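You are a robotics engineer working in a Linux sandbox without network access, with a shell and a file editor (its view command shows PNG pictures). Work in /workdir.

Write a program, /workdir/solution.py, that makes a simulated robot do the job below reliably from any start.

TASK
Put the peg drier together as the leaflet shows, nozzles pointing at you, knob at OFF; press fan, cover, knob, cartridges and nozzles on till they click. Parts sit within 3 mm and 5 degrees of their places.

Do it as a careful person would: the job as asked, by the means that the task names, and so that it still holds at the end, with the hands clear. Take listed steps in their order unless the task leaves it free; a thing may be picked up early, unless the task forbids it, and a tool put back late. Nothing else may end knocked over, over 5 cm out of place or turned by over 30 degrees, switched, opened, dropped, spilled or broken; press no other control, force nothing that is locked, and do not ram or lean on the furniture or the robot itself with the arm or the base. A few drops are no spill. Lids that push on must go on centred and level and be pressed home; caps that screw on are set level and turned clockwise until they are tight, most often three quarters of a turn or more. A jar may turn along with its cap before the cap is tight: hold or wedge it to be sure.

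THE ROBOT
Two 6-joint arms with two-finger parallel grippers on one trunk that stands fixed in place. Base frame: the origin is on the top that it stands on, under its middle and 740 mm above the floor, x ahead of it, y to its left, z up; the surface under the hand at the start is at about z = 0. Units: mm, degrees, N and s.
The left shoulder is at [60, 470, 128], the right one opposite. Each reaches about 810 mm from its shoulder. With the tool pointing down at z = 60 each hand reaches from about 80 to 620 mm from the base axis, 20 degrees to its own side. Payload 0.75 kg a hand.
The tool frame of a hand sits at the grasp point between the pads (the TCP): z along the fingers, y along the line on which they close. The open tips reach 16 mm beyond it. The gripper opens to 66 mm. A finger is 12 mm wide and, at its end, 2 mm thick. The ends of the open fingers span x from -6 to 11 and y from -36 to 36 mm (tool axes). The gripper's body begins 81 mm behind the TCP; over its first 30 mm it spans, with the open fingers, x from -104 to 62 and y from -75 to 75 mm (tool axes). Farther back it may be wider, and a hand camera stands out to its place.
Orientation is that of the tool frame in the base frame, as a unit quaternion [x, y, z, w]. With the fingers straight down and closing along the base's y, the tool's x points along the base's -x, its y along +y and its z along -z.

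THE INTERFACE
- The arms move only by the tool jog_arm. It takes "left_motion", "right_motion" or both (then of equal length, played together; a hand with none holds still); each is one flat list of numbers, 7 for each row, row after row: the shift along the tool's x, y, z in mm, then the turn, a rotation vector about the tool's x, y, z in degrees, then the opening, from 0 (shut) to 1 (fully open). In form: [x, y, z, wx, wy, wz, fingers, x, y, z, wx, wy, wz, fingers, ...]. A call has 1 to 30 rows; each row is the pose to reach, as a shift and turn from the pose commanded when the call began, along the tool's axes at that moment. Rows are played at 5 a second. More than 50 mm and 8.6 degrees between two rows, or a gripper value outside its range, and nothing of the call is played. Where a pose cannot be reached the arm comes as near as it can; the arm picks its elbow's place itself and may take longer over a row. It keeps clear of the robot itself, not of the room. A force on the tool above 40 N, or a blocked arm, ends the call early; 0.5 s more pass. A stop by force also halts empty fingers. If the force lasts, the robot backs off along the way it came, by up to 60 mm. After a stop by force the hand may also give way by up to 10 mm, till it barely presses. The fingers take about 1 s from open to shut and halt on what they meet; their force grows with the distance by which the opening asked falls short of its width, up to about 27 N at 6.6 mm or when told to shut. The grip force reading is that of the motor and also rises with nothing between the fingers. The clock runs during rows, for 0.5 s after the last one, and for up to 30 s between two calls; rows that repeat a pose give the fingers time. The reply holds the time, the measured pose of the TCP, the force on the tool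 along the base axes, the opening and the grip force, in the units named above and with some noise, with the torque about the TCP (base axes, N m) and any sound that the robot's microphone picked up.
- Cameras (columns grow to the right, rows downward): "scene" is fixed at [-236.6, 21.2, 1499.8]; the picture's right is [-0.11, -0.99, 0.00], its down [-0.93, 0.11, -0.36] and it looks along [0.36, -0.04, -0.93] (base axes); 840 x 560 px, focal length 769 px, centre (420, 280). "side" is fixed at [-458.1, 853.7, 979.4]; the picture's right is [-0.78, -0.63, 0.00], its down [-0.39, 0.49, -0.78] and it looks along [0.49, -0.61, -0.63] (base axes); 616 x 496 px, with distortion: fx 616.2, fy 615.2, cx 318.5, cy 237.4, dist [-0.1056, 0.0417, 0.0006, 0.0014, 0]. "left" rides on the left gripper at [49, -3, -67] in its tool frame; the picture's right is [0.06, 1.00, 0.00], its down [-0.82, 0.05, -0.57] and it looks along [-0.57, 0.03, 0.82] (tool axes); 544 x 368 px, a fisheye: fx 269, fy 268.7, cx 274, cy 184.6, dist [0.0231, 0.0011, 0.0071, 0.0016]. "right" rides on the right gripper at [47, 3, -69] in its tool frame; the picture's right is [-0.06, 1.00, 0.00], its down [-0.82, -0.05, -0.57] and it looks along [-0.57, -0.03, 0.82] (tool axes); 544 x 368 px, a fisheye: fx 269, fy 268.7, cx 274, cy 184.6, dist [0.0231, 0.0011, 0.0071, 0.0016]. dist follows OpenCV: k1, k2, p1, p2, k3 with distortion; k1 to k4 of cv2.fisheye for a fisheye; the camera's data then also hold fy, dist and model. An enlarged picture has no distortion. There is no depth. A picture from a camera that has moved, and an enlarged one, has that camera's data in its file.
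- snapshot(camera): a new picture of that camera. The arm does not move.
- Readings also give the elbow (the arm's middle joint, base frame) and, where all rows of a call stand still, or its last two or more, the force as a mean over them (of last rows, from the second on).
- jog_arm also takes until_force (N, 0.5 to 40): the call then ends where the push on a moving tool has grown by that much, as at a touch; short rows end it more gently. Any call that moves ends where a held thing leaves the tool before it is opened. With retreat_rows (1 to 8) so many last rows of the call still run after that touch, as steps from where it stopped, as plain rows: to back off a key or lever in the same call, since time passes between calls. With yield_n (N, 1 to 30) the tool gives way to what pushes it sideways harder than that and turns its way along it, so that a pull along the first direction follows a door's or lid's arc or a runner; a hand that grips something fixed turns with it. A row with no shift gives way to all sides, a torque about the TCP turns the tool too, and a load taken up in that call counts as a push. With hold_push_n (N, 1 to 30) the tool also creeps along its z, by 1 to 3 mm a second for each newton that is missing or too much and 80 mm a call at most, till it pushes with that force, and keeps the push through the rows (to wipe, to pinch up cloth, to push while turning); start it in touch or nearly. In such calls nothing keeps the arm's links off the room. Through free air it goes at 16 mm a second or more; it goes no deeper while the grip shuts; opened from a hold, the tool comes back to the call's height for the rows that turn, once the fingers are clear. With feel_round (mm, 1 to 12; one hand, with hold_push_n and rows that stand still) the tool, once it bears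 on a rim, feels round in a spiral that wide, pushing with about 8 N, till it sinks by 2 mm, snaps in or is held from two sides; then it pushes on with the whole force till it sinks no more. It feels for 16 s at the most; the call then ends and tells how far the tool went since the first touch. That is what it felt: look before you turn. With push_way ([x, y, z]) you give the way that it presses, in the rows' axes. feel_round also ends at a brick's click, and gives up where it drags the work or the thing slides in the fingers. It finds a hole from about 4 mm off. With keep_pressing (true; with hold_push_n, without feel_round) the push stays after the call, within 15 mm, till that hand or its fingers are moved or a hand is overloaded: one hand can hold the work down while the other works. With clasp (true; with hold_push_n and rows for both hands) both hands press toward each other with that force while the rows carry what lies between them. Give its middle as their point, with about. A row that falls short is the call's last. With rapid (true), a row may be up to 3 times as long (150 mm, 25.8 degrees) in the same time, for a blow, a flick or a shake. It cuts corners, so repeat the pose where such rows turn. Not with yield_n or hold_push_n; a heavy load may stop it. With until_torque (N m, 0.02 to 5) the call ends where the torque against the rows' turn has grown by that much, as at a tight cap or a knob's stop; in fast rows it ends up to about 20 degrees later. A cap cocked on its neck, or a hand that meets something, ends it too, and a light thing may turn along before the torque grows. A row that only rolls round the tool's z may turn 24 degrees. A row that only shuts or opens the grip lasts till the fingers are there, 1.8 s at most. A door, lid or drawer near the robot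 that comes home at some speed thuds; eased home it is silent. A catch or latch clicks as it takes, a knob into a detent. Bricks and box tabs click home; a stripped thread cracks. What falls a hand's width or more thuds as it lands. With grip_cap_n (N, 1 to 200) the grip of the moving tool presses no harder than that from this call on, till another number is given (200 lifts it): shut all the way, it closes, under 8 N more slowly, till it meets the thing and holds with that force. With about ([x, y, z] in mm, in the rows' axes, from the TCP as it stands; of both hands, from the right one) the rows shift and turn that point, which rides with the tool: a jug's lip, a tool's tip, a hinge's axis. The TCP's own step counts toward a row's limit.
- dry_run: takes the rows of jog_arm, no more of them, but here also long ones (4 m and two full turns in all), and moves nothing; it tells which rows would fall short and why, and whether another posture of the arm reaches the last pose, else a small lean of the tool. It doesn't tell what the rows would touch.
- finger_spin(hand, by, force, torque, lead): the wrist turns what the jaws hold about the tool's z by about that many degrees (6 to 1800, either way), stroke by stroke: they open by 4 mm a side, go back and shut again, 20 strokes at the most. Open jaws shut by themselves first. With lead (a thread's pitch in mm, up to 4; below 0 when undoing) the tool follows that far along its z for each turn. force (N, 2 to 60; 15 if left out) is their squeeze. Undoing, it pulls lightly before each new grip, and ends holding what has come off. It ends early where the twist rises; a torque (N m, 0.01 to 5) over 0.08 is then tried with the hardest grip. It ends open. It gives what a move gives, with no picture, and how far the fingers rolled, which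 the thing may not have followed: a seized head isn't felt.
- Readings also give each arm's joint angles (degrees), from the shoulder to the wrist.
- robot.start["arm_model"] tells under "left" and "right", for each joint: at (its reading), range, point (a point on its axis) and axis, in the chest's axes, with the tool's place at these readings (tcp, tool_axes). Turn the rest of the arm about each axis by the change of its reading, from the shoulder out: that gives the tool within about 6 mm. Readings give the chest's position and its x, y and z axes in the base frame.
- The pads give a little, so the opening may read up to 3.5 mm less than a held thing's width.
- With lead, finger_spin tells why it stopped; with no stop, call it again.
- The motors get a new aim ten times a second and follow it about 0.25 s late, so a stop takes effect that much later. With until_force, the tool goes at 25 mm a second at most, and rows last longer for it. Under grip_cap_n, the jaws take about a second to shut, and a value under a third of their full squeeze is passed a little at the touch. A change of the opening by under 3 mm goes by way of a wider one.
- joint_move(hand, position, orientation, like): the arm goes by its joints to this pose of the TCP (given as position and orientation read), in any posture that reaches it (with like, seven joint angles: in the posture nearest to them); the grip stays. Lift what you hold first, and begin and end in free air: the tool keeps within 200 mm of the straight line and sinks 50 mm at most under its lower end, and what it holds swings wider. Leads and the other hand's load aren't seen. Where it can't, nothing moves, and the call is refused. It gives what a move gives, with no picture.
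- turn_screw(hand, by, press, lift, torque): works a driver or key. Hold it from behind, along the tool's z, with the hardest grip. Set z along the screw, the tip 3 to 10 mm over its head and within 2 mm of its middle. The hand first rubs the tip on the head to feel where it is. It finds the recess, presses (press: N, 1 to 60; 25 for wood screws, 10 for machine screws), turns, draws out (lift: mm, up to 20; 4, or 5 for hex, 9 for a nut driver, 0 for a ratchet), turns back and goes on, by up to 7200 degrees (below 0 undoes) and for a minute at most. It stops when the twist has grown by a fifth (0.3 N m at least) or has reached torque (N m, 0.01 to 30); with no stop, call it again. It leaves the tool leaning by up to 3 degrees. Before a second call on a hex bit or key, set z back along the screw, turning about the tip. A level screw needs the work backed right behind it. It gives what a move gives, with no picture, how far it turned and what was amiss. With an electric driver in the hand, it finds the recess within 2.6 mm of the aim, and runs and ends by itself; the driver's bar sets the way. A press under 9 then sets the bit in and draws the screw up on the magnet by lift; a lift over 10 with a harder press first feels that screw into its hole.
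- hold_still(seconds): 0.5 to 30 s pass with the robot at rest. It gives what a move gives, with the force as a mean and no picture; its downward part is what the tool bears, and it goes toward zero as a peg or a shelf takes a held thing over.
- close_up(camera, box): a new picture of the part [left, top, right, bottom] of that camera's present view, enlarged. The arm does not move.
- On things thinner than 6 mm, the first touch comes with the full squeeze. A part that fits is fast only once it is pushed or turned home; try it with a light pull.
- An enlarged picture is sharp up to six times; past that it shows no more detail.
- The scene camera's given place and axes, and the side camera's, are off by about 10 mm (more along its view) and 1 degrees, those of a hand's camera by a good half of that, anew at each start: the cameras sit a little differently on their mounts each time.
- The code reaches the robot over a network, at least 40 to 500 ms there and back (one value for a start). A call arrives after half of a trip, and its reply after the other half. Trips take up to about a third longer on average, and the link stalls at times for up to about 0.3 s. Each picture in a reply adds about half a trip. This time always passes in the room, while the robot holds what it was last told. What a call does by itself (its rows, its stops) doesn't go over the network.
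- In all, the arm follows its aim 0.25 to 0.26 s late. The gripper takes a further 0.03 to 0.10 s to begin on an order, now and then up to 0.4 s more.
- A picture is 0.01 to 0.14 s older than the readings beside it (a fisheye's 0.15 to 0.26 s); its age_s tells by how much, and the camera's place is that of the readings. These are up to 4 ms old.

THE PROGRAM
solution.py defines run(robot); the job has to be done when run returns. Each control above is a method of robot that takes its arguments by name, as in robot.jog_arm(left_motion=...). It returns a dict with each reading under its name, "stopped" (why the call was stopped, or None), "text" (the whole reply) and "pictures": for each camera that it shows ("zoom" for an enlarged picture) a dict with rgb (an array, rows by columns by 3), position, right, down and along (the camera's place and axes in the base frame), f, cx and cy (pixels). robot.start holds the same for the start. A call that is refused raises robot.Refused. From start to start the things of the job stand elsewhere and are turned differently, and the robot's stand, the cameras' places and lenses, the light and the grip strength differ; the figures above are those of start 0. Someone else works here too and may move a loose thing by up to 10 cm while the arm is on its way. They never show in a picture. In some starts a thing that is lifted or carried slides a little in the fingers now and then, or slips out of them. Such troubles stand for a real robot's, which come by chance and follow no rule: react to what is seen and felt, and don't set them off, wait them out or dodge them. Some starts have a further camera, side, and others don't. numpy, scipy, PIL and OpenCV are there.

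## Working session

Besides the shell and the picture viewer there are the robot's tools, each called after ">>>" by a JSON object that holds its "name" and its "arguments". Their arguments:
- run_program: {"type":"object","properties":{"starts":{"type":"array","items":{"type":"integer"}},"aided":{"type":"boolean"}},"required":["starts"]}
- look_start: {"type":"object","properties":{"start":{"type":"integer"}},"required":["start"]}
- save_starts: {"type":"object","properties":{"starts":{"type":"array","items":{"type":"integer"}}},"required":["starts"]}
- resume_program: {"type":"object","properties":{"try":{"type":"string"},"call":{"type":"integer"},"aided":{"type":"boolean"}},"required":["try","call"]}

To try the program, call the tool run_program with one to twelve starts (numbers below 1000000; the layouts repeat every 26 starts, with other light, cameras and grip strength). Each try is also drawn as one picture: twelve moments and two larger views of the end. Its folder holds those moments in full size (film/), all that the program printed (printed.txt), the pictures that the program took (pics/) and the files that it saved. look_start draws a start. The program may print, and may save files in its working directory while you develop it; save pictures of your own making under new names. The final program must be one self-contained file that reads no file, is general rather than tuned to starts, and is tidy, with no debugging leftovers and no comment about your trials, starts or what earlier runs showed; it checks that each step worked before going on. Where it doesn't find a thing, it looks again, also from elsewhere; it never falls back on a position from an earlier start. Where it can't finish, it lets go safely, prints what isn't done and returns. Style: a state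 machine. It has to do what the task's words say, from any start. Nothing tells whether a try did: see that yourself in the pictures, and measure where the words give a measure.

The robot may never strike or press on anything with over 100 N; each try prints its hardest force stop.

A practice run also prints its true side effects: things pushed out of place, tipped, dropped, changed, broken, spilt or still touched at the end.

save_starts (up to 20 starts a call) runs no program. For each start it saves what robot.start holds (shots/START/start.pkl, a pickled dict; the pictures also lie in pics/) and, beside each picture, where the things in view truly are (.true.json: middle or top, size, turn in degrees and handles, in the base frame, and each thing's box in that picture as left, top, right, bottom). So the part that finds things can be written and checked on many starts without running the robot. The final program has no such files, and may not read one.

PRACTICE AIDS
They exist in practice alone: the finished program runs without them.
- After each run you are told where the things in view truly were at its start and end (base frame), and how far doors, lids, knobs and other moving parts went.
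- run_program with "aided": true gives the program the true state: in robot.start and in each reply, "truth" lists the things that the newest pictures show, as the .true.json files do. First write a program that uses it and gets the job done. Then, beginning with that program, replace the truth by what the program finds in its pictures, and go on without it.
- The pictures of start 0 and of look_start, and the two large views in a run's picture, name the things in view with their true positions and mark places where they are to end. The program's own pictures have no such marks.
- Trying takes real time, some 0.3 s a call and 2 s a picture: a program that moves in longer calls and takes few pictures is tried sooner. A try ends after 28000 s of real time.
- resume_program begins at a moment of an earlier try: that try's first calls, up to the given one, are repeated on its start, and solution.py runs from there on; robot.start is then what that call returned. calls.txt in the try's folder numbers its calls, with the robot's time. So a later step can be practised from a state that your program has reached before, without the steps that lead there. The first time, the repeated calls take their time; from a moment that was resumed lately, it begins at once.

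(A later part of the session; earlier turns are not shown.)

View /workdir/v/m0.png

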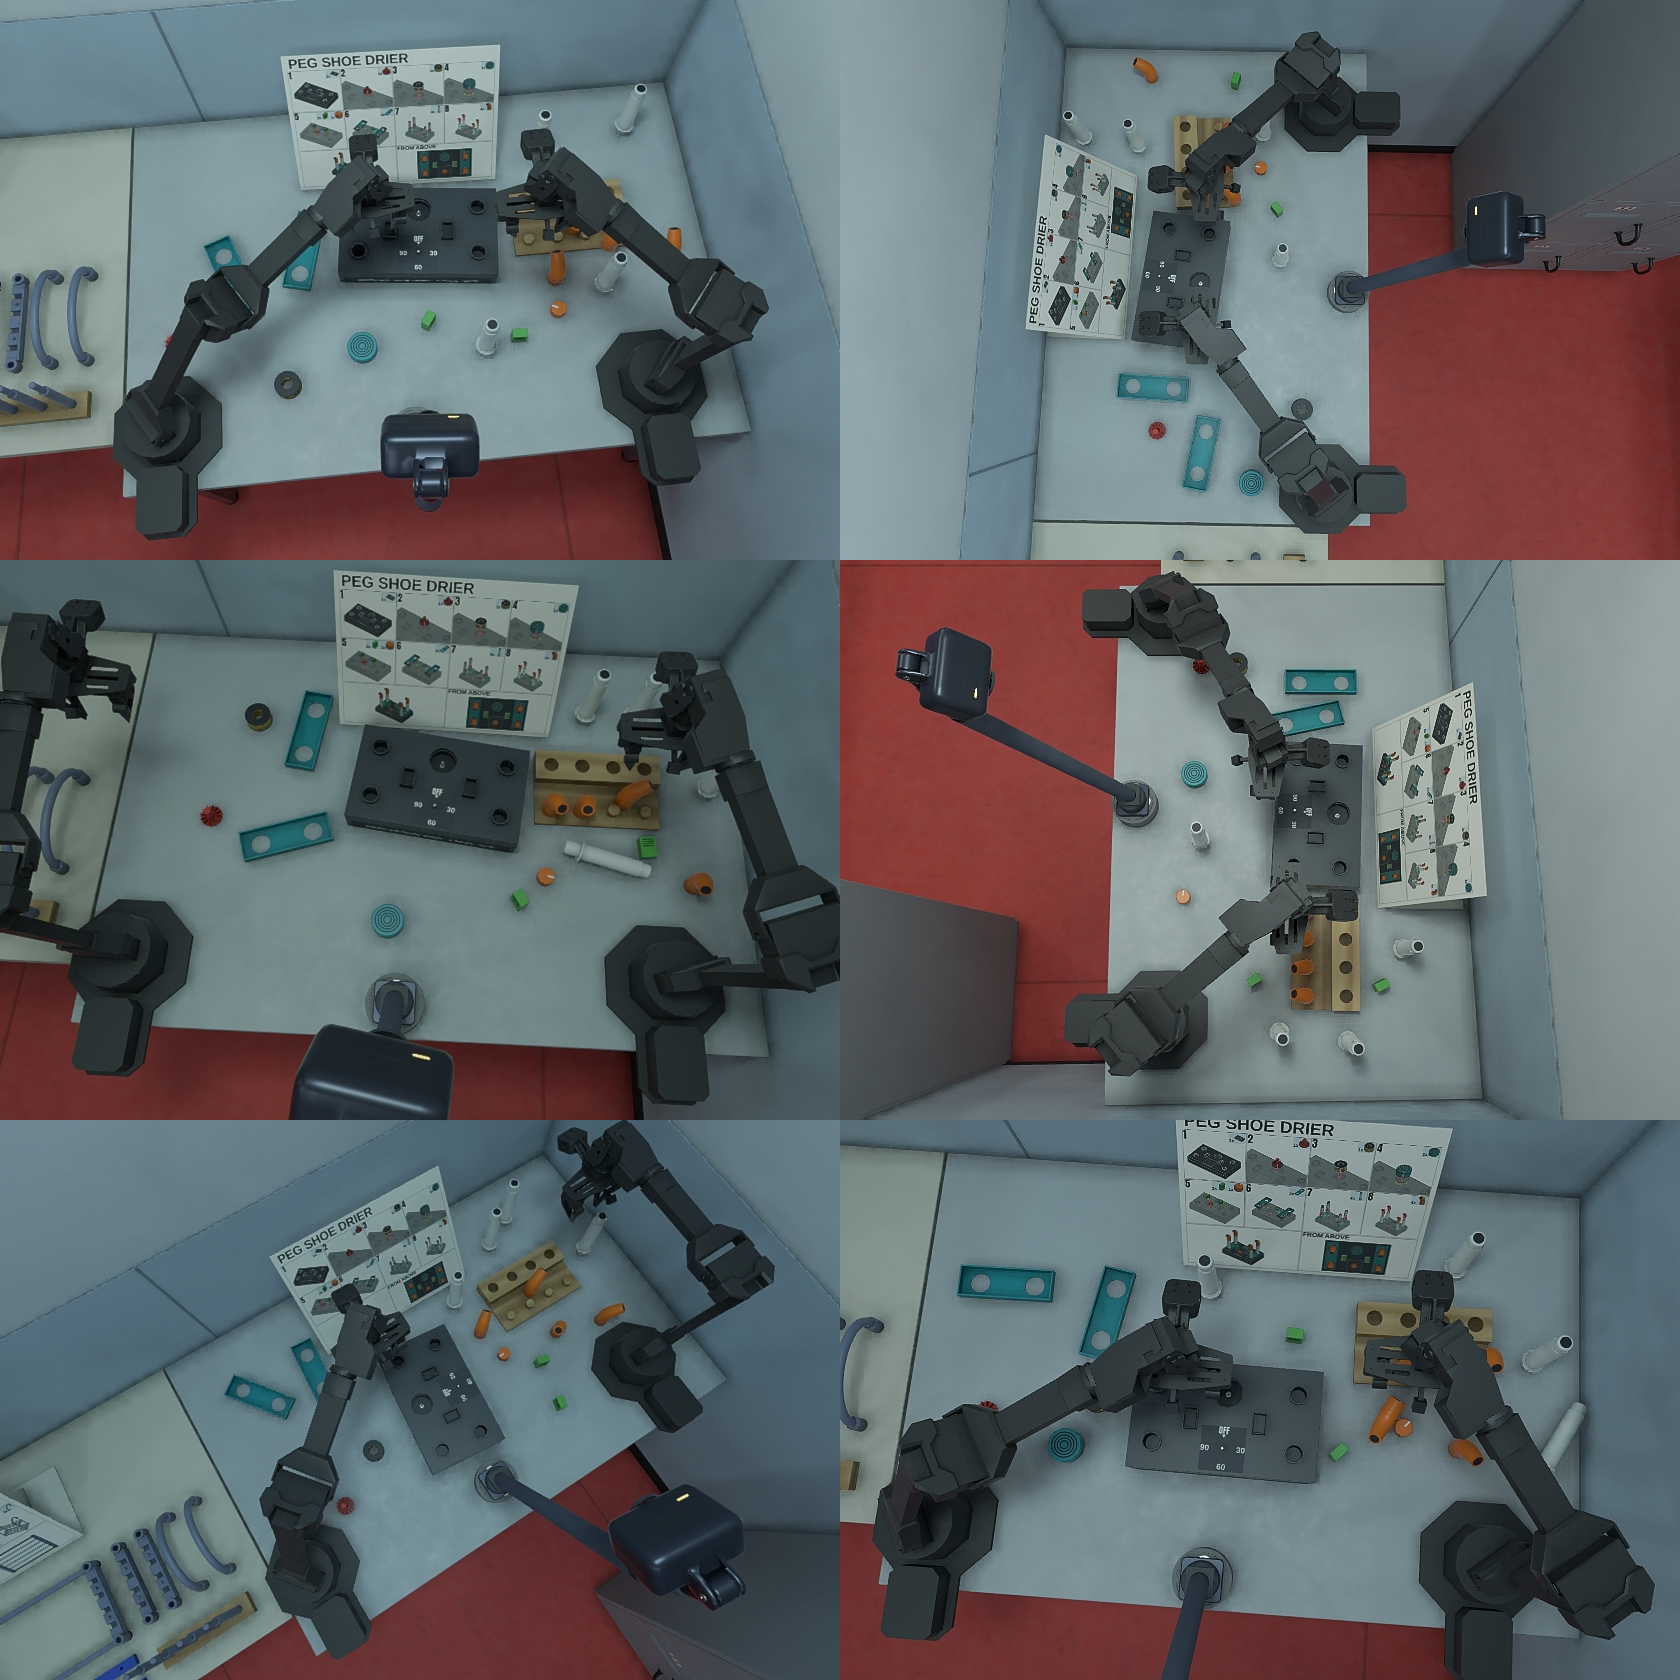

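```bash
cd /workdir && cat > solution.py <<'E'
import numpy as np, cv2
def run(robot):
    def sv(n,r):
        for c,p in r['pictures'].items():
            cv2.imwrite(f'{n}_{c}.png',p['rgb'][:,:,::-1])
            print(n,c,p['rgb'].shape,{k:v for k,v in p.items() if k!='rgb'})
    sv('l0',robot.close_up(camera='scene',box=[330,0,590,180]))
    sv('l1',robot.close_up(camera='scene',box=[335,20,465,110]))
    sv('l2',robot.close_up(camera='scene',box=[450,30,580,120]))
    sv('l3',robot.close_up(camera='scene',box=[335,75,465,165]))
    sv('l4',robot.close_up(camera='scene',box=[435,85,565,175]))
    sv('b',robot.close_up(camera='scene',box=[335,160,540,300]))
    r=robot.close_up(camera='scene',box=[520,180,730,360])
    sv('r',r)
    print(r['text'])
    print(dir(robot))
E
```

```text
(no output)
```

>>> {"name": "run_program", "arguments": {"starts": [2]}}

```text
start 2: the program ran to its end; ended at 1 s after 7 calls; force stops 0; side effects: none; picture: runs/003_start2/film.png
truly, at the start (base frame, mm): peg drier base middle [402.0, -58.0, 38.0], turned -97.0 degrees; air filter middle [546.0, 307.0, 13.0], turned -60.0 degrees; drip tray middle [525.0, 204.0, 8.0], turned -98.0 degrees; drip tray middle [298.0, 223.0, 8.0], turned -162.0 degrees; riser tube middle [582.0, -441.0, 82.0], turned -25.0 degrees; riser tube middle [583.0, -346.0, 82.0], turned 75.0 degrees; riser tube middle [433.0, -575.0, 82.0], turned 99.0 degrees; riser tube middle [282.0, -376.0, 18.0], turned -14.0 degrees; fan wheel middle [334.0, 372.0, 16.0], turned 119.0 degrees; filter cover middle [145.0, 22.0, 13.0], turned -32.0 degrees; timer knob middle [244.0, -264.0, 10.0], turned 165.0 degrees; scent cartridge middle [310.0, -457.0, 9.0], turned -175.0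 degrees; scent cartridge middle [195.0, -214.0, 20.0], turned -59.0 degrees; air nozzle middle [370.0, -277.0, 51.0], turned -78.0 degrees; air nozzle middle [370.0, -332.0, 51.0], turned -105.0 degrees; air nozzle middle [403.0, -425.0, 51.0], turned 12.0 degrees
truly, at the end (base frame, mm): peg drier base middle [402.0, -58.0, 38.0], turned -97.0 degrees; air filter middle [546.0, 307.0, 13.0], turned -60.0 degrees; drip tray middle [525.0, 204.0, 8.0], turned -98.0 degrees; drip tray middle [298.0, 223.0, 8.0], turned -162.0 degrees; riser tube middle [582.0, -441.0, 82.0], turned -25.0 degrees; riser tube middle [583.0, -346.0, 82.0], turned 75.0 degrees; riser tube middle [433.0, -575.0, 82.0], turned 99.0 degrees; riser tube middle [282.0, -376.0, 18.0], turned -14.0 degrees; fan wheel middle [334.0, 372.0, 16.0], turned 119.0 degrees; filter cover middle [145.0, 22.0, 13.0], turned -32.0 degrees; timer knob middle [244.0, -264.0, 10.0], turned 165.0 degrees; scent cartridge middle [310.0, -457.0, 9.0], turned -175.0 degrees; scent cartridge middle [195.0, -214.0, 20.0], turned -59.0 degrees; air nozzle middle [370.0, -277.0, 51.0], turned -78.0 degrees; air nozzle middle [370.0, -332.0, 51.0], turned -105.0 degrees; air nozzle middle [403.0, -425.0, 51.0], turned 12.0 degrees
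l0 zoom (560, 840, 3) {'position': array([ -93.9,  -36.6, 1140.5]), 'right': array([ 0.0393, -0.9992,  0.    ]), 'down': array([-0.94  , -0.037 , -0.3392]), 'along': array([ 0.3389,  0.0133, -0.9407]), 'f': 1995.0, 'cx': 295.6, 'cy': 871.1, 'age_s': 0.045}
l1 zoom (560, 840, 3) {'position': array([ -93.9,  -36.6, 1140.5]), 'right': array([ 0.0393, -0.9992,  0.    ]), 'down': array([-0.94  , -0.037 , -0.3392]), 'along': array([ 0.3389,  0.0133, -0.9407]), 'f': 3990.1, 'cx': 544.4, 'cy': 1617.8, 'age_s': 0.045}
l2 zoom (560, 840, 3) {'position': array([ -93.9,  -36.6, 1140.5]), 'right': array([ 0.0393, -0.9992,  0.    ]), 'down': array([-0.94  , -0.037 , -0.3392]), 'along': array([ 0.3389,  0.0133, -0.9407]), 'f': 3990.1, 'cx': -171.1, 'cy': 1555.6, 'age_s': 0.045}
l3 zoom (560, 840, 3) {'position': array([ -93.9,  -36.6, 1140.5]), 'right': array([ 0.0393, -0.9992,  0.    ]), 'down': array([-0.94  , -0.037 , -0.3392]), 'along': array([ 0.3389,  0.0133, -0.9407]), 'f': 3990.1, 'cx': 544.4, 'cy': 1275.6, 'age_s': 0.022}
l4 zoom (560, 840, 3) {'position': array([ -93.9,  -36.6, 1140.5]), 'right': array([ 0.0393, -0.9992,  0.    ]), 'down': array([-0.94  , -0.037 , -0.3392]), 'along': array([ 0.3389,  0.0133, -0.9407]), 'f': 3990.1, 'cx': -77.8, 'cy': 1213.3, 'age_s': 0.045}
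b zoom (560, 840, 3) {'position': array([ -93.9,  -36.6, 1140.5]), 'right': array([ 0.0393, -0.9992,  0.    ]), 'down': array([-0.94  , -0.037 , -0.3392]), 'along': array([ 0.3389,  0.0133, -0.9407]), 'f': 2565.1, 'cx': 350.0, 'cy': 480.0, 'age_s': 0.045}
r zoom (560, 840, 3) {'position': array([ -93.9,  -36.6, 1140.5]), 'right': array([ 0.0393, -0.9992,  0.    ]), 'down': array([-0.94  , -0.037 , -0.3392]), 'along': array([ 0.3389,  0.0133, -0.9407]), 'f': 1995.0, 'cx': -217.8, 'cy': 311.1, 'age_s': 0.035}
3.11 times; it has an f, cx and cy of its own
['Refused', '__class__', '__delattr__', '__dict__', '__dir__', '__doc__', '__eq__', '__firstlineno__', '__format__', '__ge__', '__getattr__', '__getattribute__', '__getstate__', '__gt__', '__hash__', '__init__', '__init_subclass__', '__le__', '__lt__', '__module__', '__ne__', '__new__', '__reduce__', '__reduce_ex__', '__repr__', '__setattr__', '__sizeof__', '__static_attributes__', '__str__', '__subclasshook__', '__weakref__', '_answer', '_n', 'start']
```

```bash
cd /workdir && ls runs/003_start2 runs/003_start2/pics && python3 -c "
import cv2,numpy as np
d='runs/003_start2/'
I=[cv2.imread(d+f'l{i}_zoom.png') for i in (1,2,3,4)]
cv2.imwrite('v/a.png',np.vstack([np.hstack(I[:2]),np.hstack(I[2:])]))
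cv2.imwrite('v/b.png',np.hstack([cv2.imread(d+'b_zoom.png'),cv2.imread(d+'r_zoom.png')]))
"
```

```text
runs/003_start2:
b_zoom.png
calls.txt
film
film.png
l0_zoom.png
l1_zoom.png
l2_zoom.png
l3_zoom.png
l4_zoom.png
pics
printed.txt
r_zoom.png
solution.py

runs/003_start2/pics:
000_left.json
000_left.png
000_right.json
000_right.png
000_scene.json
000_scene.png
000_side.json
000_side.png
001_zoom.json
001_zoom.png
002_zoom.json
002_zoom.png
003_zoom.json
003_zoom.png
004_zoom.json
004_zoom.png
005_zoom.json
005_zoom.png
006_zoom.json
006_zoom.png
007_zoom.json
007_zoom.png
```

View /workdir/v/a.png

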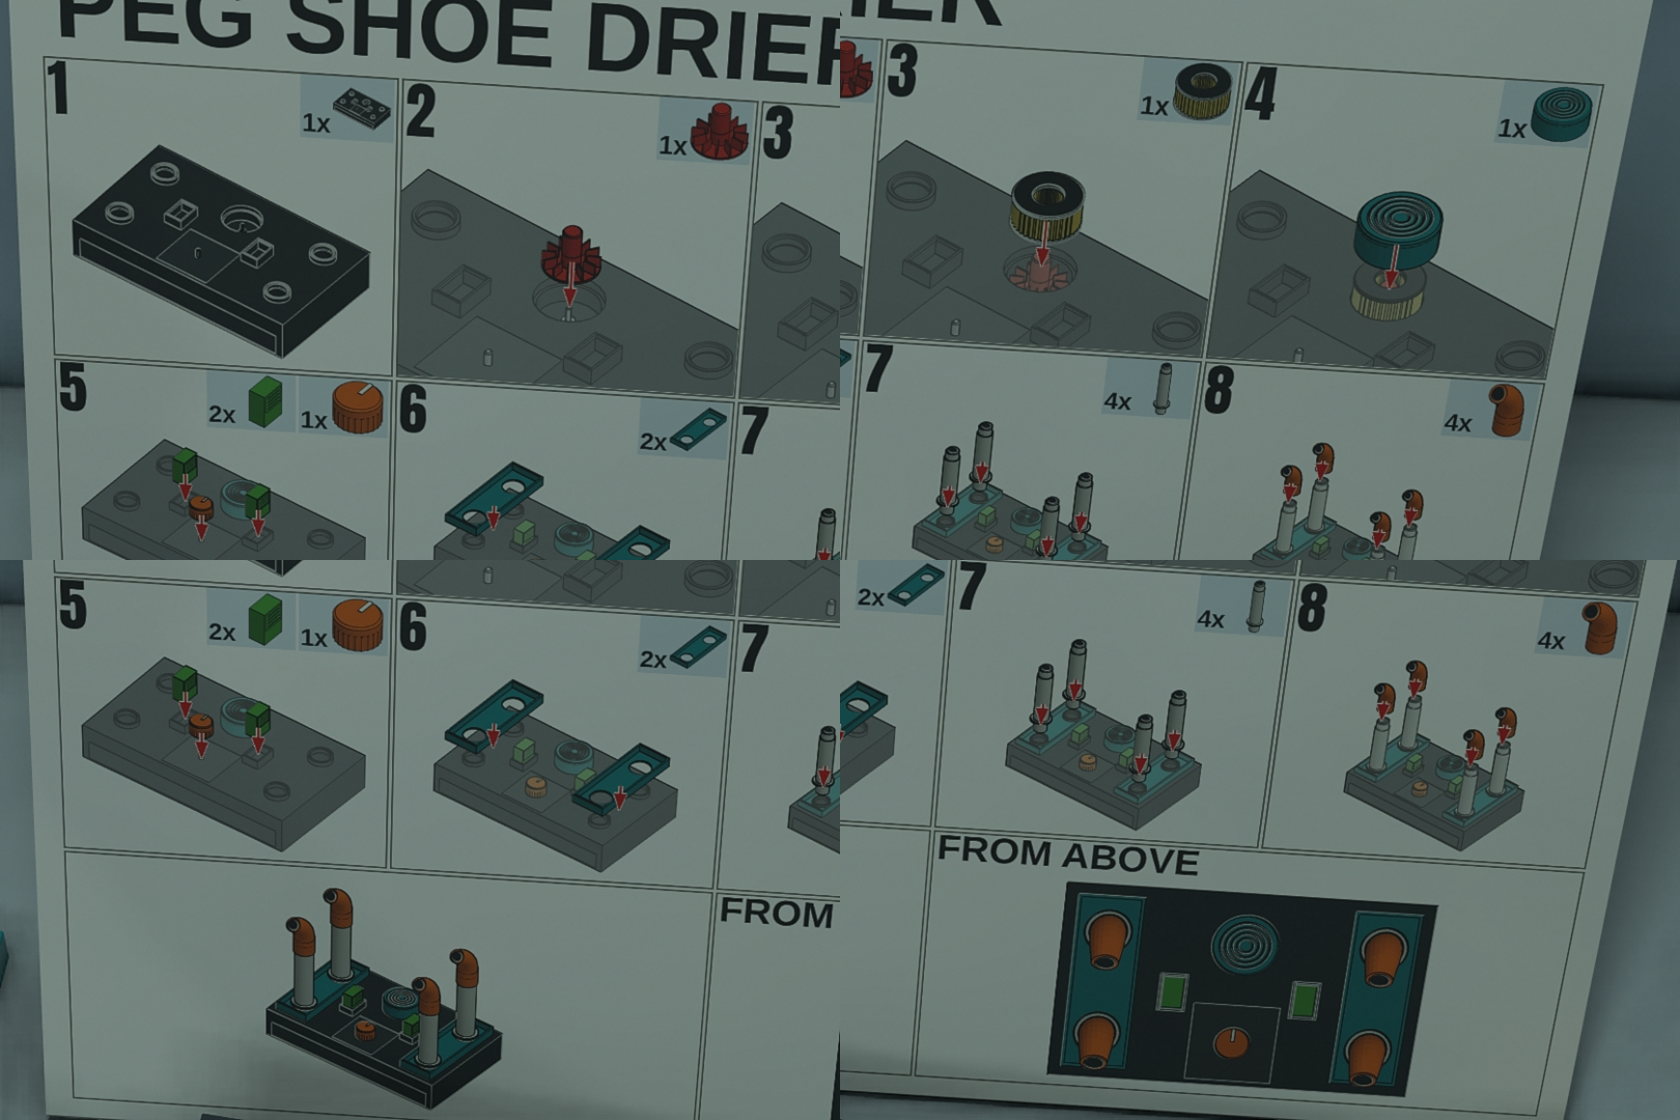

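View /workdir/v/b.png

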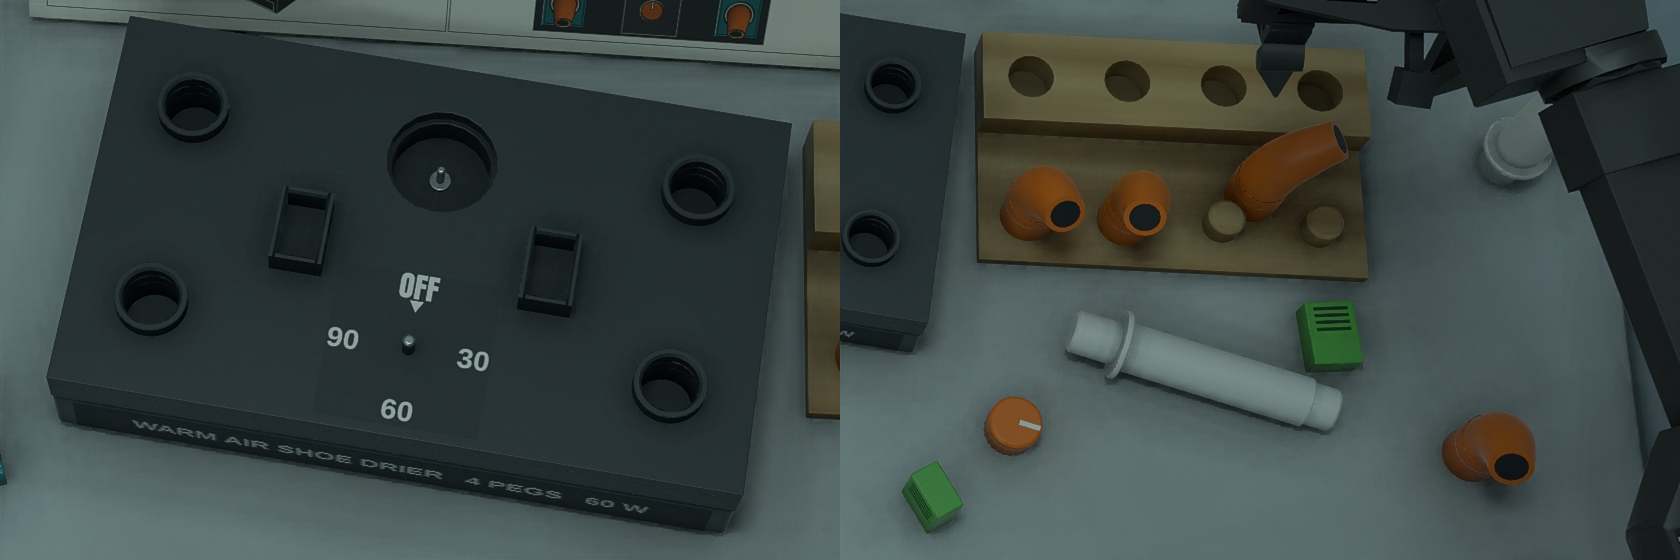

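>>> {"name": "look_start", "arguments": {"start": 4}}

```text
time_s: 0.0
left_position: [340.1, 94.5, 237.5]
left_orientation: [0.002, 1.0, 0.007, -0.004]
left_ft_force: [0.2, 0.1, 1.1]
left_ft_torque: [0.01, 0.04, 0.0]
left_opening: 65.9
left_gripper_force: 0.1
left_joint angles: [53.3, 24.3, 0.0, 54.2, 0.0, 102.5, 53.0]
left_elbow: [164.7, 330.8, 378.0]
right_position: [396.1, -469.3, 234.5]
right_orientation: [0.0, 1.0, -0.001, -0.006]
right_ft_force: [0.9, -0.7, 0.7]
right_ft_torque: [-0.03, 0.02, 0.0]
right_opening: 66.1
right_gripper_force: 0.1
right_joint angles: [0.1, -3.9, 0.0, 93.4, -0.1, 91.3, 0.1]
right_elbow: [98.3, -471.8, 432.6]
chest position: [-0.0, 0.1, 128.1]
chest axes: [[1.0, 0.0, 0.0], [0.0, 1.0, 0.0], [0.0, 0.0, 1.0]]
pictures: runs/004_start4/pics/000_scene.png, runs/004_start4/pics/000_right.png, runs/004_start4/pics/000_left.png, runs/004_start4/pics/000_side.png
```

View /workdir/runs/003_start2/film.png

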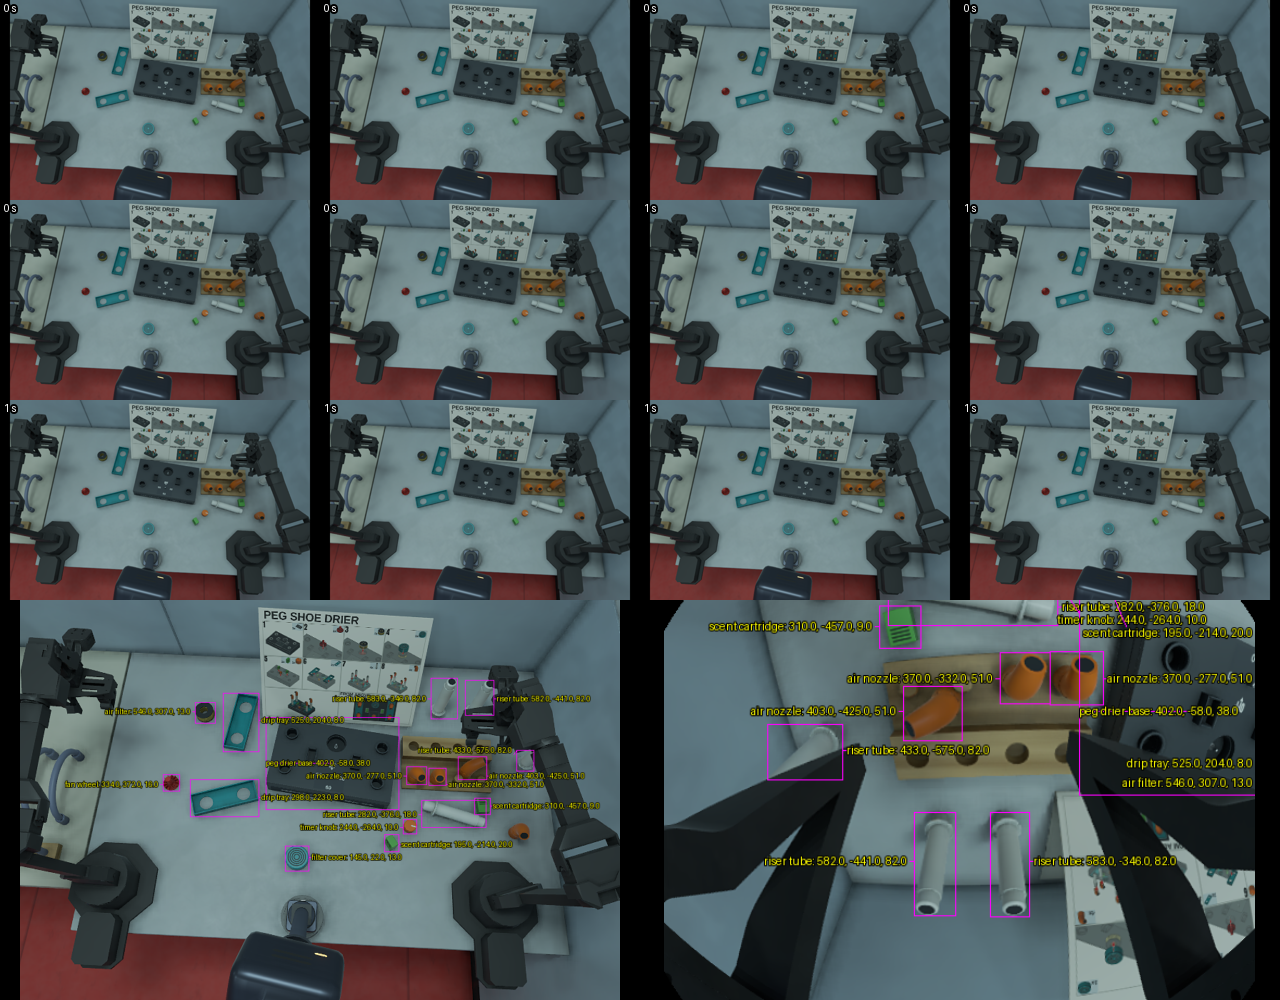

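```bash
cd /workdir && cat > top.py <<'E'
import cv2,numpy as np,pickle,sys
def top(p,res=2.0,z=0):
    xs=np.arange(760,-120,-res); ys=np.arange(700,-760,-res)
    X,Y=np.meshgrid(xs,ys,indexing='ij')
    P=np.stack([X,Y,np.full_like(X,z)],-1)-p['position']
    d=P@p['along']
    u=p['f']*(P@p['right'])/d+p['cx']; v=p['f']*(P@p['down'])/d+p['cy']
    return cv2.remap(p['rgb'][:,:,::-1],u.astype('f4'),v.astype('f4'),cv2.INTER_LINEAR)
if __name__=='__main__':
  for k in (0,9,18):
    ims=[]
    for i in range(k,k+9):
        if i<26:
            s=pickle.load(open(f'shots/{i}/start.pkl','rb'))
            im=top(s['pictures']['scene'],2.3).copy()
            cv2.putText(im,str(i),(5,25),0,0.9,(0,255,255),2)
        else: im=im*0
        ims.append(im)
    cv2.imwrite(f'v/t{k}.png',np.vstack([np.hstack(ims[j:j+3]) for j in (0,3,6)]))
E
python3 top.py
```

```text
(no output)
```

View /workdir/v/t9.png

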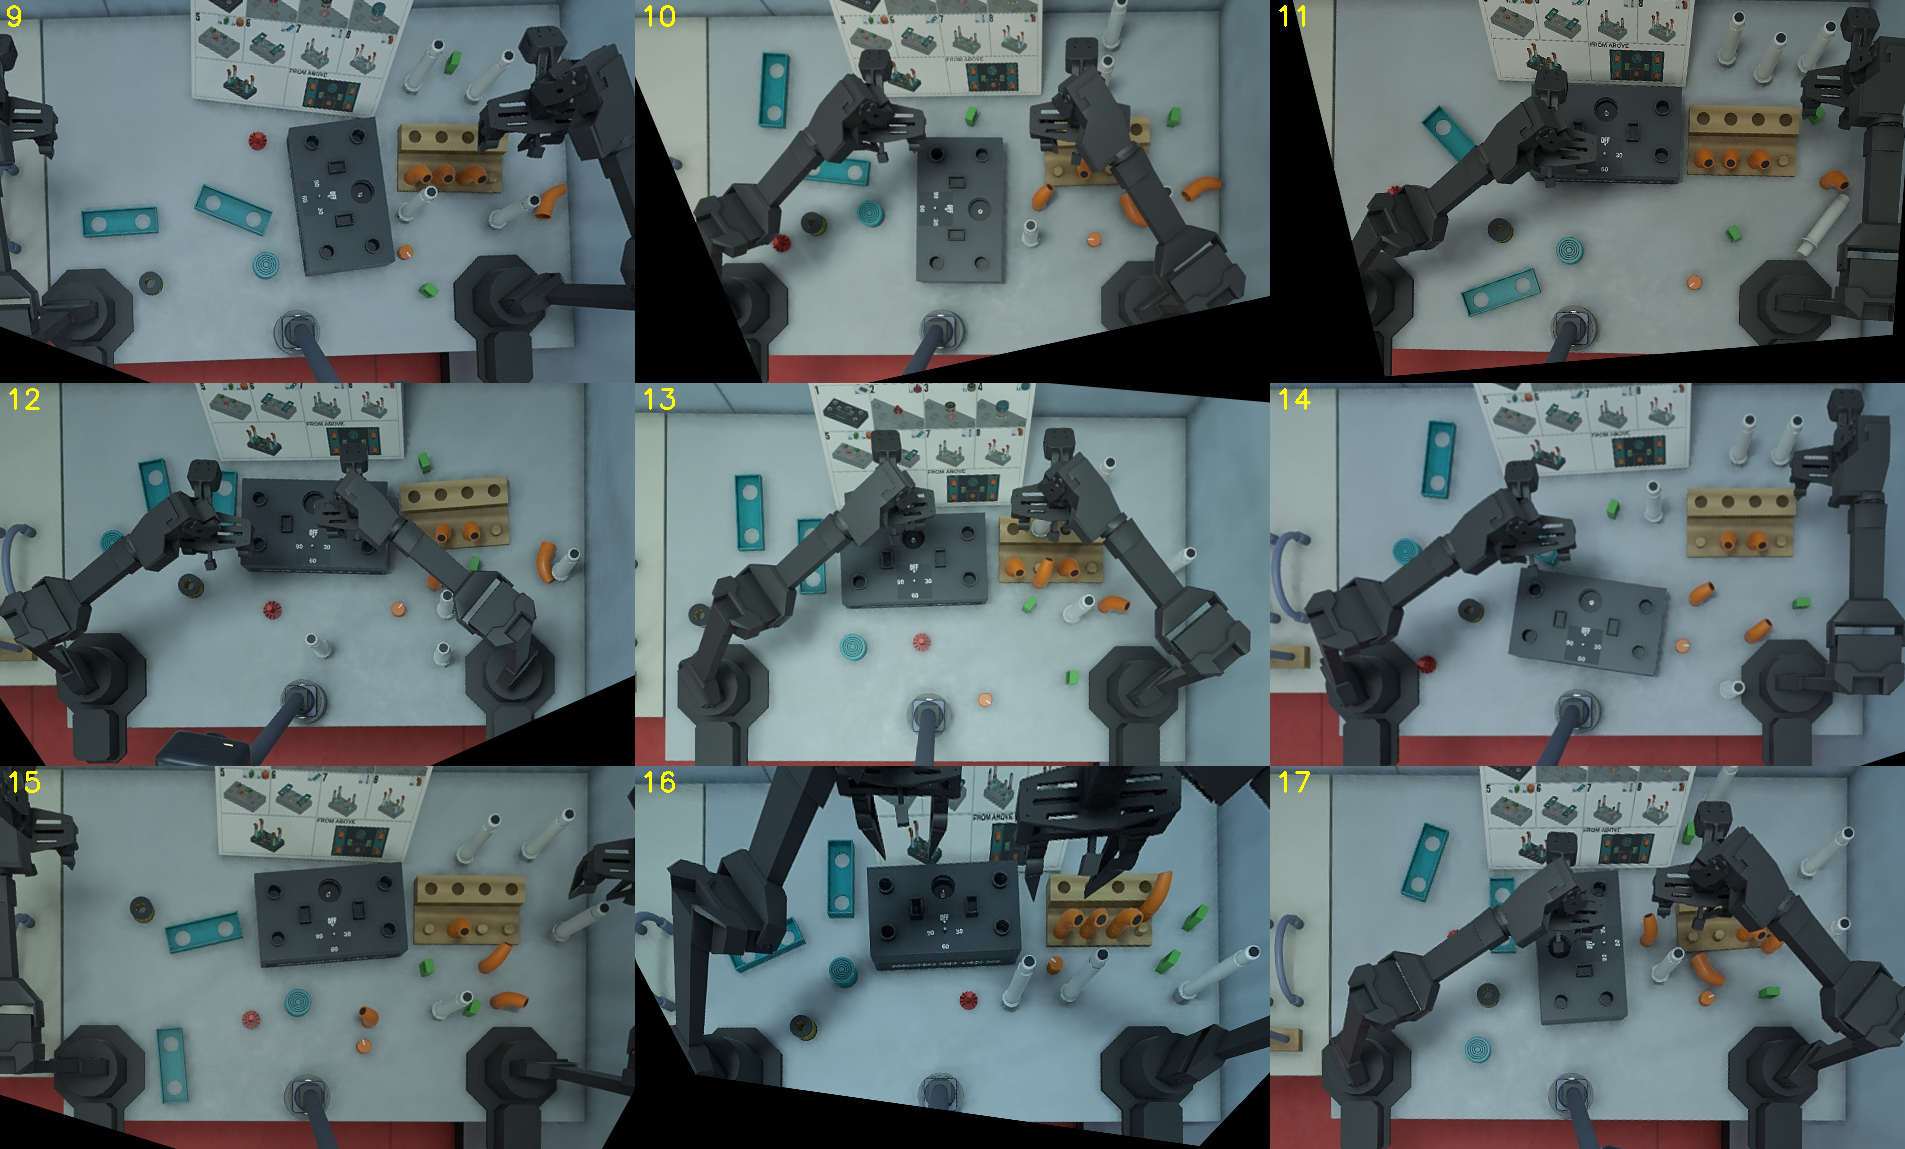

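View /workdir/v/t18.png

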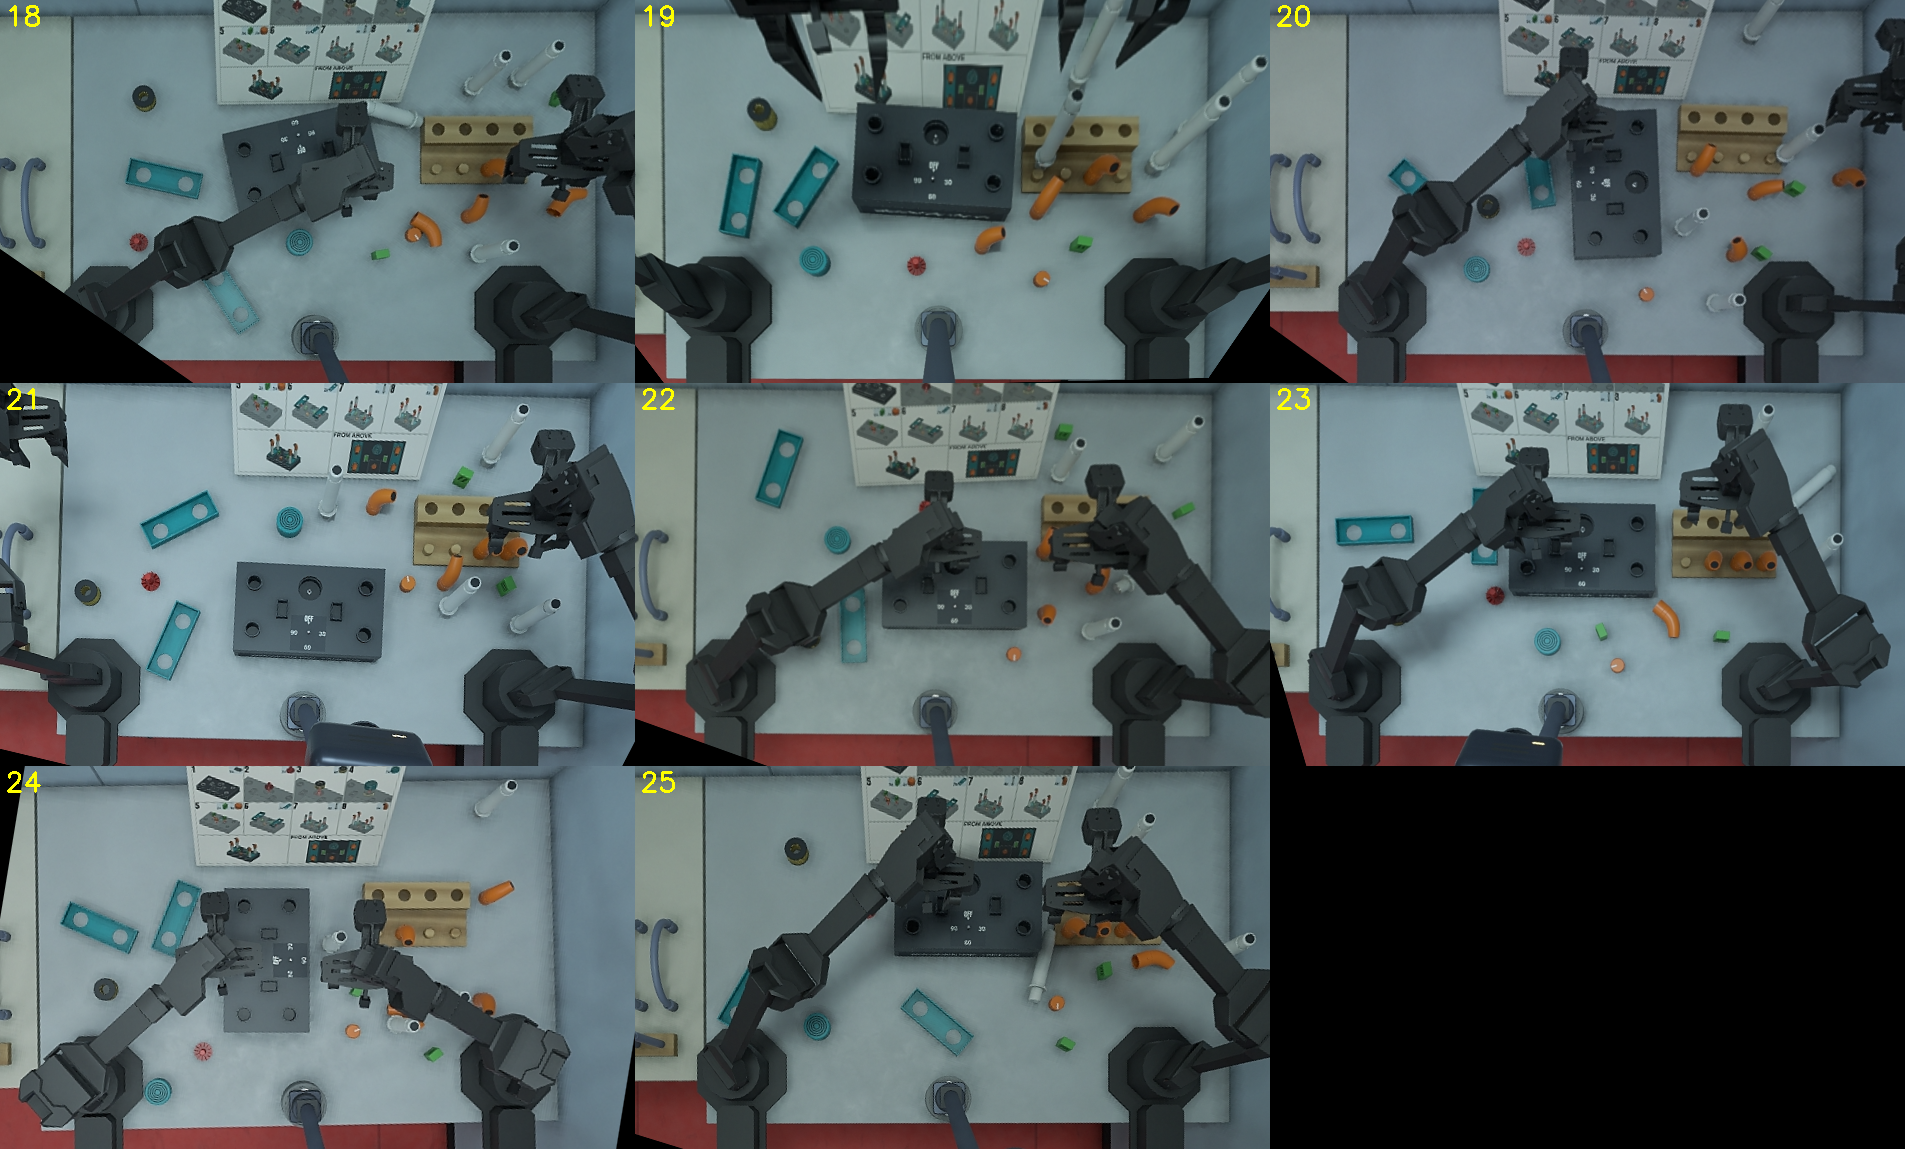

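```bash
cd /workdir
cat > solution.py <<'E'
import numpy as np, cv2, time
def run(robot):
    def show(n,r,t0):
        print('---',n,round(time.time()-t0,2),list(r.get('pictures',{})),r.get('stopped'))
        print(r['text'])
    t=time.time(); r=robot.jog_arm(right_motion=[0,0,-20,0,0,0,1]); show('up20',r,t)
    print([k for k in r])
    def brief(n,r,t0):
        print(n,round(time.time()-t0,2),r['time_s'],r['right_position'],r['right_orientation'],r['right_joint angles'],r['right_ft_force'],r['stopped'],list(r.get('pictures',{})))
    for i in range(3):
        t=time.time(); r=robot.hold_still(seconds=1); brief('hold',r,t)
    for d in (10,10,-10,-10,1,1,1,1,1,1,-1,-1,-1,-1,-1,-1):
        t=time.time(); r=robot.jog_arm(right_motion=[0,d,0,0,0,0,1]); brief(f'y{d}',r,t)
    for d in (10,-10,1,1,1,1,1,1,-1,-1,-1,-1,-1,-1):
        t=time.time(); r=robot.jog_arm(right_motion=[0,0,d,0,0,0,1]); brief(f'z{d}',r,t)
    t=time.time(); r=robot.snapshot(camera='right'); show('snap',r,t)
    t=time.time(); r=robot.close_up(camera='right',box=[140,80,410,260]); show('cu',r,t)
    print({k:(v if k!='rgb' else v.shape) for k,v in r['pictures']['zoom'].items()})
    t=time.time(); r=robot.dry_run(right_motion=[-600,0,0,0,0,0,1]); show('dry',r,t)
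    t=time.time(); r=robot.joint_move(hand='right',position=[300,-200,300],orientation=[0,1,0,0]); show('jm',r,t)
    import os; print(os.cpu_count(), os.getcwd())
E
```

```text
(no output)
```

>>> {"name": "run_program", "arguments": {"starts": [2]}}

```text
start 2: the program ran to its end; ended at 30 s after 38 calls; force stops 0; side effects: none; picture: runs/005_start2/film.png
truly, at the start (base frame, mm): peg drier base middle [402.0, -58.0, 38.0], turned -97.0 degrees; air filter middle [546.0, 307.0, 13.0], turned -60.0 degrees; drip tray middle [525.0, 204.0, 8.0], turned -98.0 degrees; drip tray middle [298.0, 223.0, 8.0], turned -162.0 degrees; riser tube middle [582.0, -441.0, 82.0], turned -25.0 degrees; riser tube middle [583.0, -346.0, 82.0], turned 75.0 degrees; riser tube middle [433.0, -575.0, 82.0], turned 99.0 degrees; riser tube middle [282.0, -376.0, 18.0], turned -14.0 degrees; fan wheel middle [334.0, 372.0, 16.0], turned 119.0 degrees; filter cover middle [145.0, 22.0, 13.0], turned -32.0 degrees; timer knob middle [244.0, -264.0, 10.0], turned 165.0 degrees; scent cartridge middle [310.0, -457.0, 9.0], turned -175.0 degrees; scent cartridge middle [195.0, -214.0, 20.0], turned -59.0 degrees; air nozzle middle [370.0, -277.0, 51.0], turned -78.0 degrees; air nozzle middle [370.0, -332.0, 51.0], turned -105.0 degrees; air nozzle middle [403.0, -425.0, 51.0], turned 12.0 degrees
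truly, at the end (base frame, mm): peg drier base middle [402.0, -58.0, 38.0], turned -97.0 degrees; air filter middle [546.0, 307.0, 13.0], turned -60.0 degrees; drip tray middle [525.0, 204.0, 8.0], turned -98.0 degrees; drip tray middle [298.0, 223.0, 8.0], turned -162.0 degrees; riser tube middle [582.0, -441.0, 82.0], turned -25.0 degrees; riser tube middle [583.0, -346.0, 82.0], turned 75.0 degrees; riser tube middle [433.0, -575.0, 82.0], turned 99.0 degrees; riser tube middle [282.0, -376.0, 18.0], turned -14.0 degrees; fan wheel middle [334.0, 372.0, 16.0], turned 119.0 degrees; filter cover middle [145.0, 22.0, 13.0], turned -32.0 degrees; timer knob middle [244.0, -264.0, 10.0], turned 165.0 degrees; scent cartridge middle [310.0, -457.0, 9.0], turned -175.0 degrees; scent cartridge middle [195.0, -214.0, 20.0], turned -59.0 degrees; air nozzle middle [370.0, -277.0, 51.0], turned -78.0 degrees; air nozzle middle [370.0, -332.0, 51.0], turned -105.0 degrees; air nozzle middle [403.0, -425.0, 51.0], turned 12.0 degrees
z1 1.1 22.1 [353.8, -375.5, 292.3] [-0.002, 1.0, -0.002, -0.009] [17.7, -7.8, 0.0, 86.5, 0.1, 102.4, 17.5] [8.2, 2.5, 6.4] None []
z1 0.61 22.8 [353.7, -375.6, 291.3] [-0.002, 1.0, -0.002, -0.01] [17.7, -7.8, 0.0, 86.8, 0.1, 102.3, 17.5] [8.4, 1.5, 7.0] None []
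z1 0.59 23.6 [354.0, -375.4, 289.7] [-0.002, 1.0, -0.002, -0.011] [17.7, -7.9, 0.0, 87.1, 0.1, 102.0, 17.5] [8.6, 2.7, 6.1] None []
z-1 0.49 24.3 [353.9, -375.4, 289.6] [-0.002, 1.0, -0.002, -0.011] [17.7, -7.9, 0.0, 87.1, 0.1, 101.9, 17.5] [7.4, 2.5, 4.5] None []
z-1 0.54 25.1 [353.9, -375.4, 289.6] [-0.002, 1.0, -0.002, -0.011] [17.7, -7.9, 0.0, 87.1, 0.1, 101.9, 17.5] [4.1, 0.5, 0.7] None []
z-1 0.67 25.8 [352.7, -375.9, 289.6] [-0.002, 1.0, -0.003, -0.012] [17.7, -7.9, 0.0, 87.1, 0.1, 102.2, 17.5] [-1.5, -1.2, -4.3] None []
z-1 0.54 26.6 [352.2, -376.3, 290.5] [-0.002, 1.0, -0.003, -0.013] [17.7, -7.9, 0.0, 87.0, 0.1, 102.5, 17.5] [-1.3, -1.5, -7.4] None []
z-1 1.09 27.3 [352.4, -376.1, 292.3] [-0.002, 1.0, -0.003, -0.012] [17.7, -7.9, 0.0, 86.7, 0.1, 102.7, 17.5] [-2.3, -1.2, -7.5] None []
z-1 0.45 28.1 [352.2, -376.1, 293.1] [-0.002, 1.0, -0.003, -0.011] [17.7, -7.9, 0.0, 86.5, 0.1, 102.8, 17.5] [-4.3, -1.5, -7.7] None []
--- snap 1.3 ['right'] None
taken
--- cu 1.14 ['zoom'] None
1.76 times; it has an f, cx and cy of its own
{'position': array([ 306.5, -372.3,  362. ]), 'right': array([ 0.0571,  0.9984, -0.0062]), 'down': array([ 0.8299, -0.044 ,  0.5561]), 'along': array([ 0.5549, -0.037 , -0.8311]), 'f': 473.1, 'cx': 269.5, 'cy': 303.2, 'age_s': 0.218, 'rgb': (544, 544, 3)}
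--- dry 0.27 [] None
right hand would fall short: row 1 (row 1: joint 5 at its end (1 is at the shoulder); short by 423.0 mm and 0.0 degrees; no clear posture reaches the last pose from here)
--- jm 1.13 [] None
time_s: 29.6
left_position: [396.5, 469.8, 270.3]
left_orientation: [0.0, 1.0, 0.002, -0.005]
left_ft_force: [0.4, 0.2, 0.1]
left_ft_torque: [-0.01, 0.04, 0.0]
left_opening: 66.1
left_gripper_force: 0.1
left_joint angles: [0.2, -3.5, 0.0, 86.0, -0.2, 98.1, 0.1]
left_elbow: [98.8, 469.1, 433.7]
right_position: [299.0, -201.1, 294.2]
right_orientation: [-0.004, 1.0, -0.003, -0.005]
right_ft_force: [-7.4, -8.2, -8.5]
right_ft_torque: [0.24, -0.18, 0.04]
right_opening: 65.8
right_gripper_force: 0.0
right_joint angles: [48.2, 2.1, 0.0, 74.8, 0.2, 103.9, 47.9]
right_elbow: [105.8, -415.2, 426.3]
chest position: [0.1, 0.1, 127.7]
chest axes: [[1.0, 0.0, 0.0], [0.0, 1.0, 0.0], [0.0, 0.0, 1.0]]
2 /workdir/runs/005_start2
```

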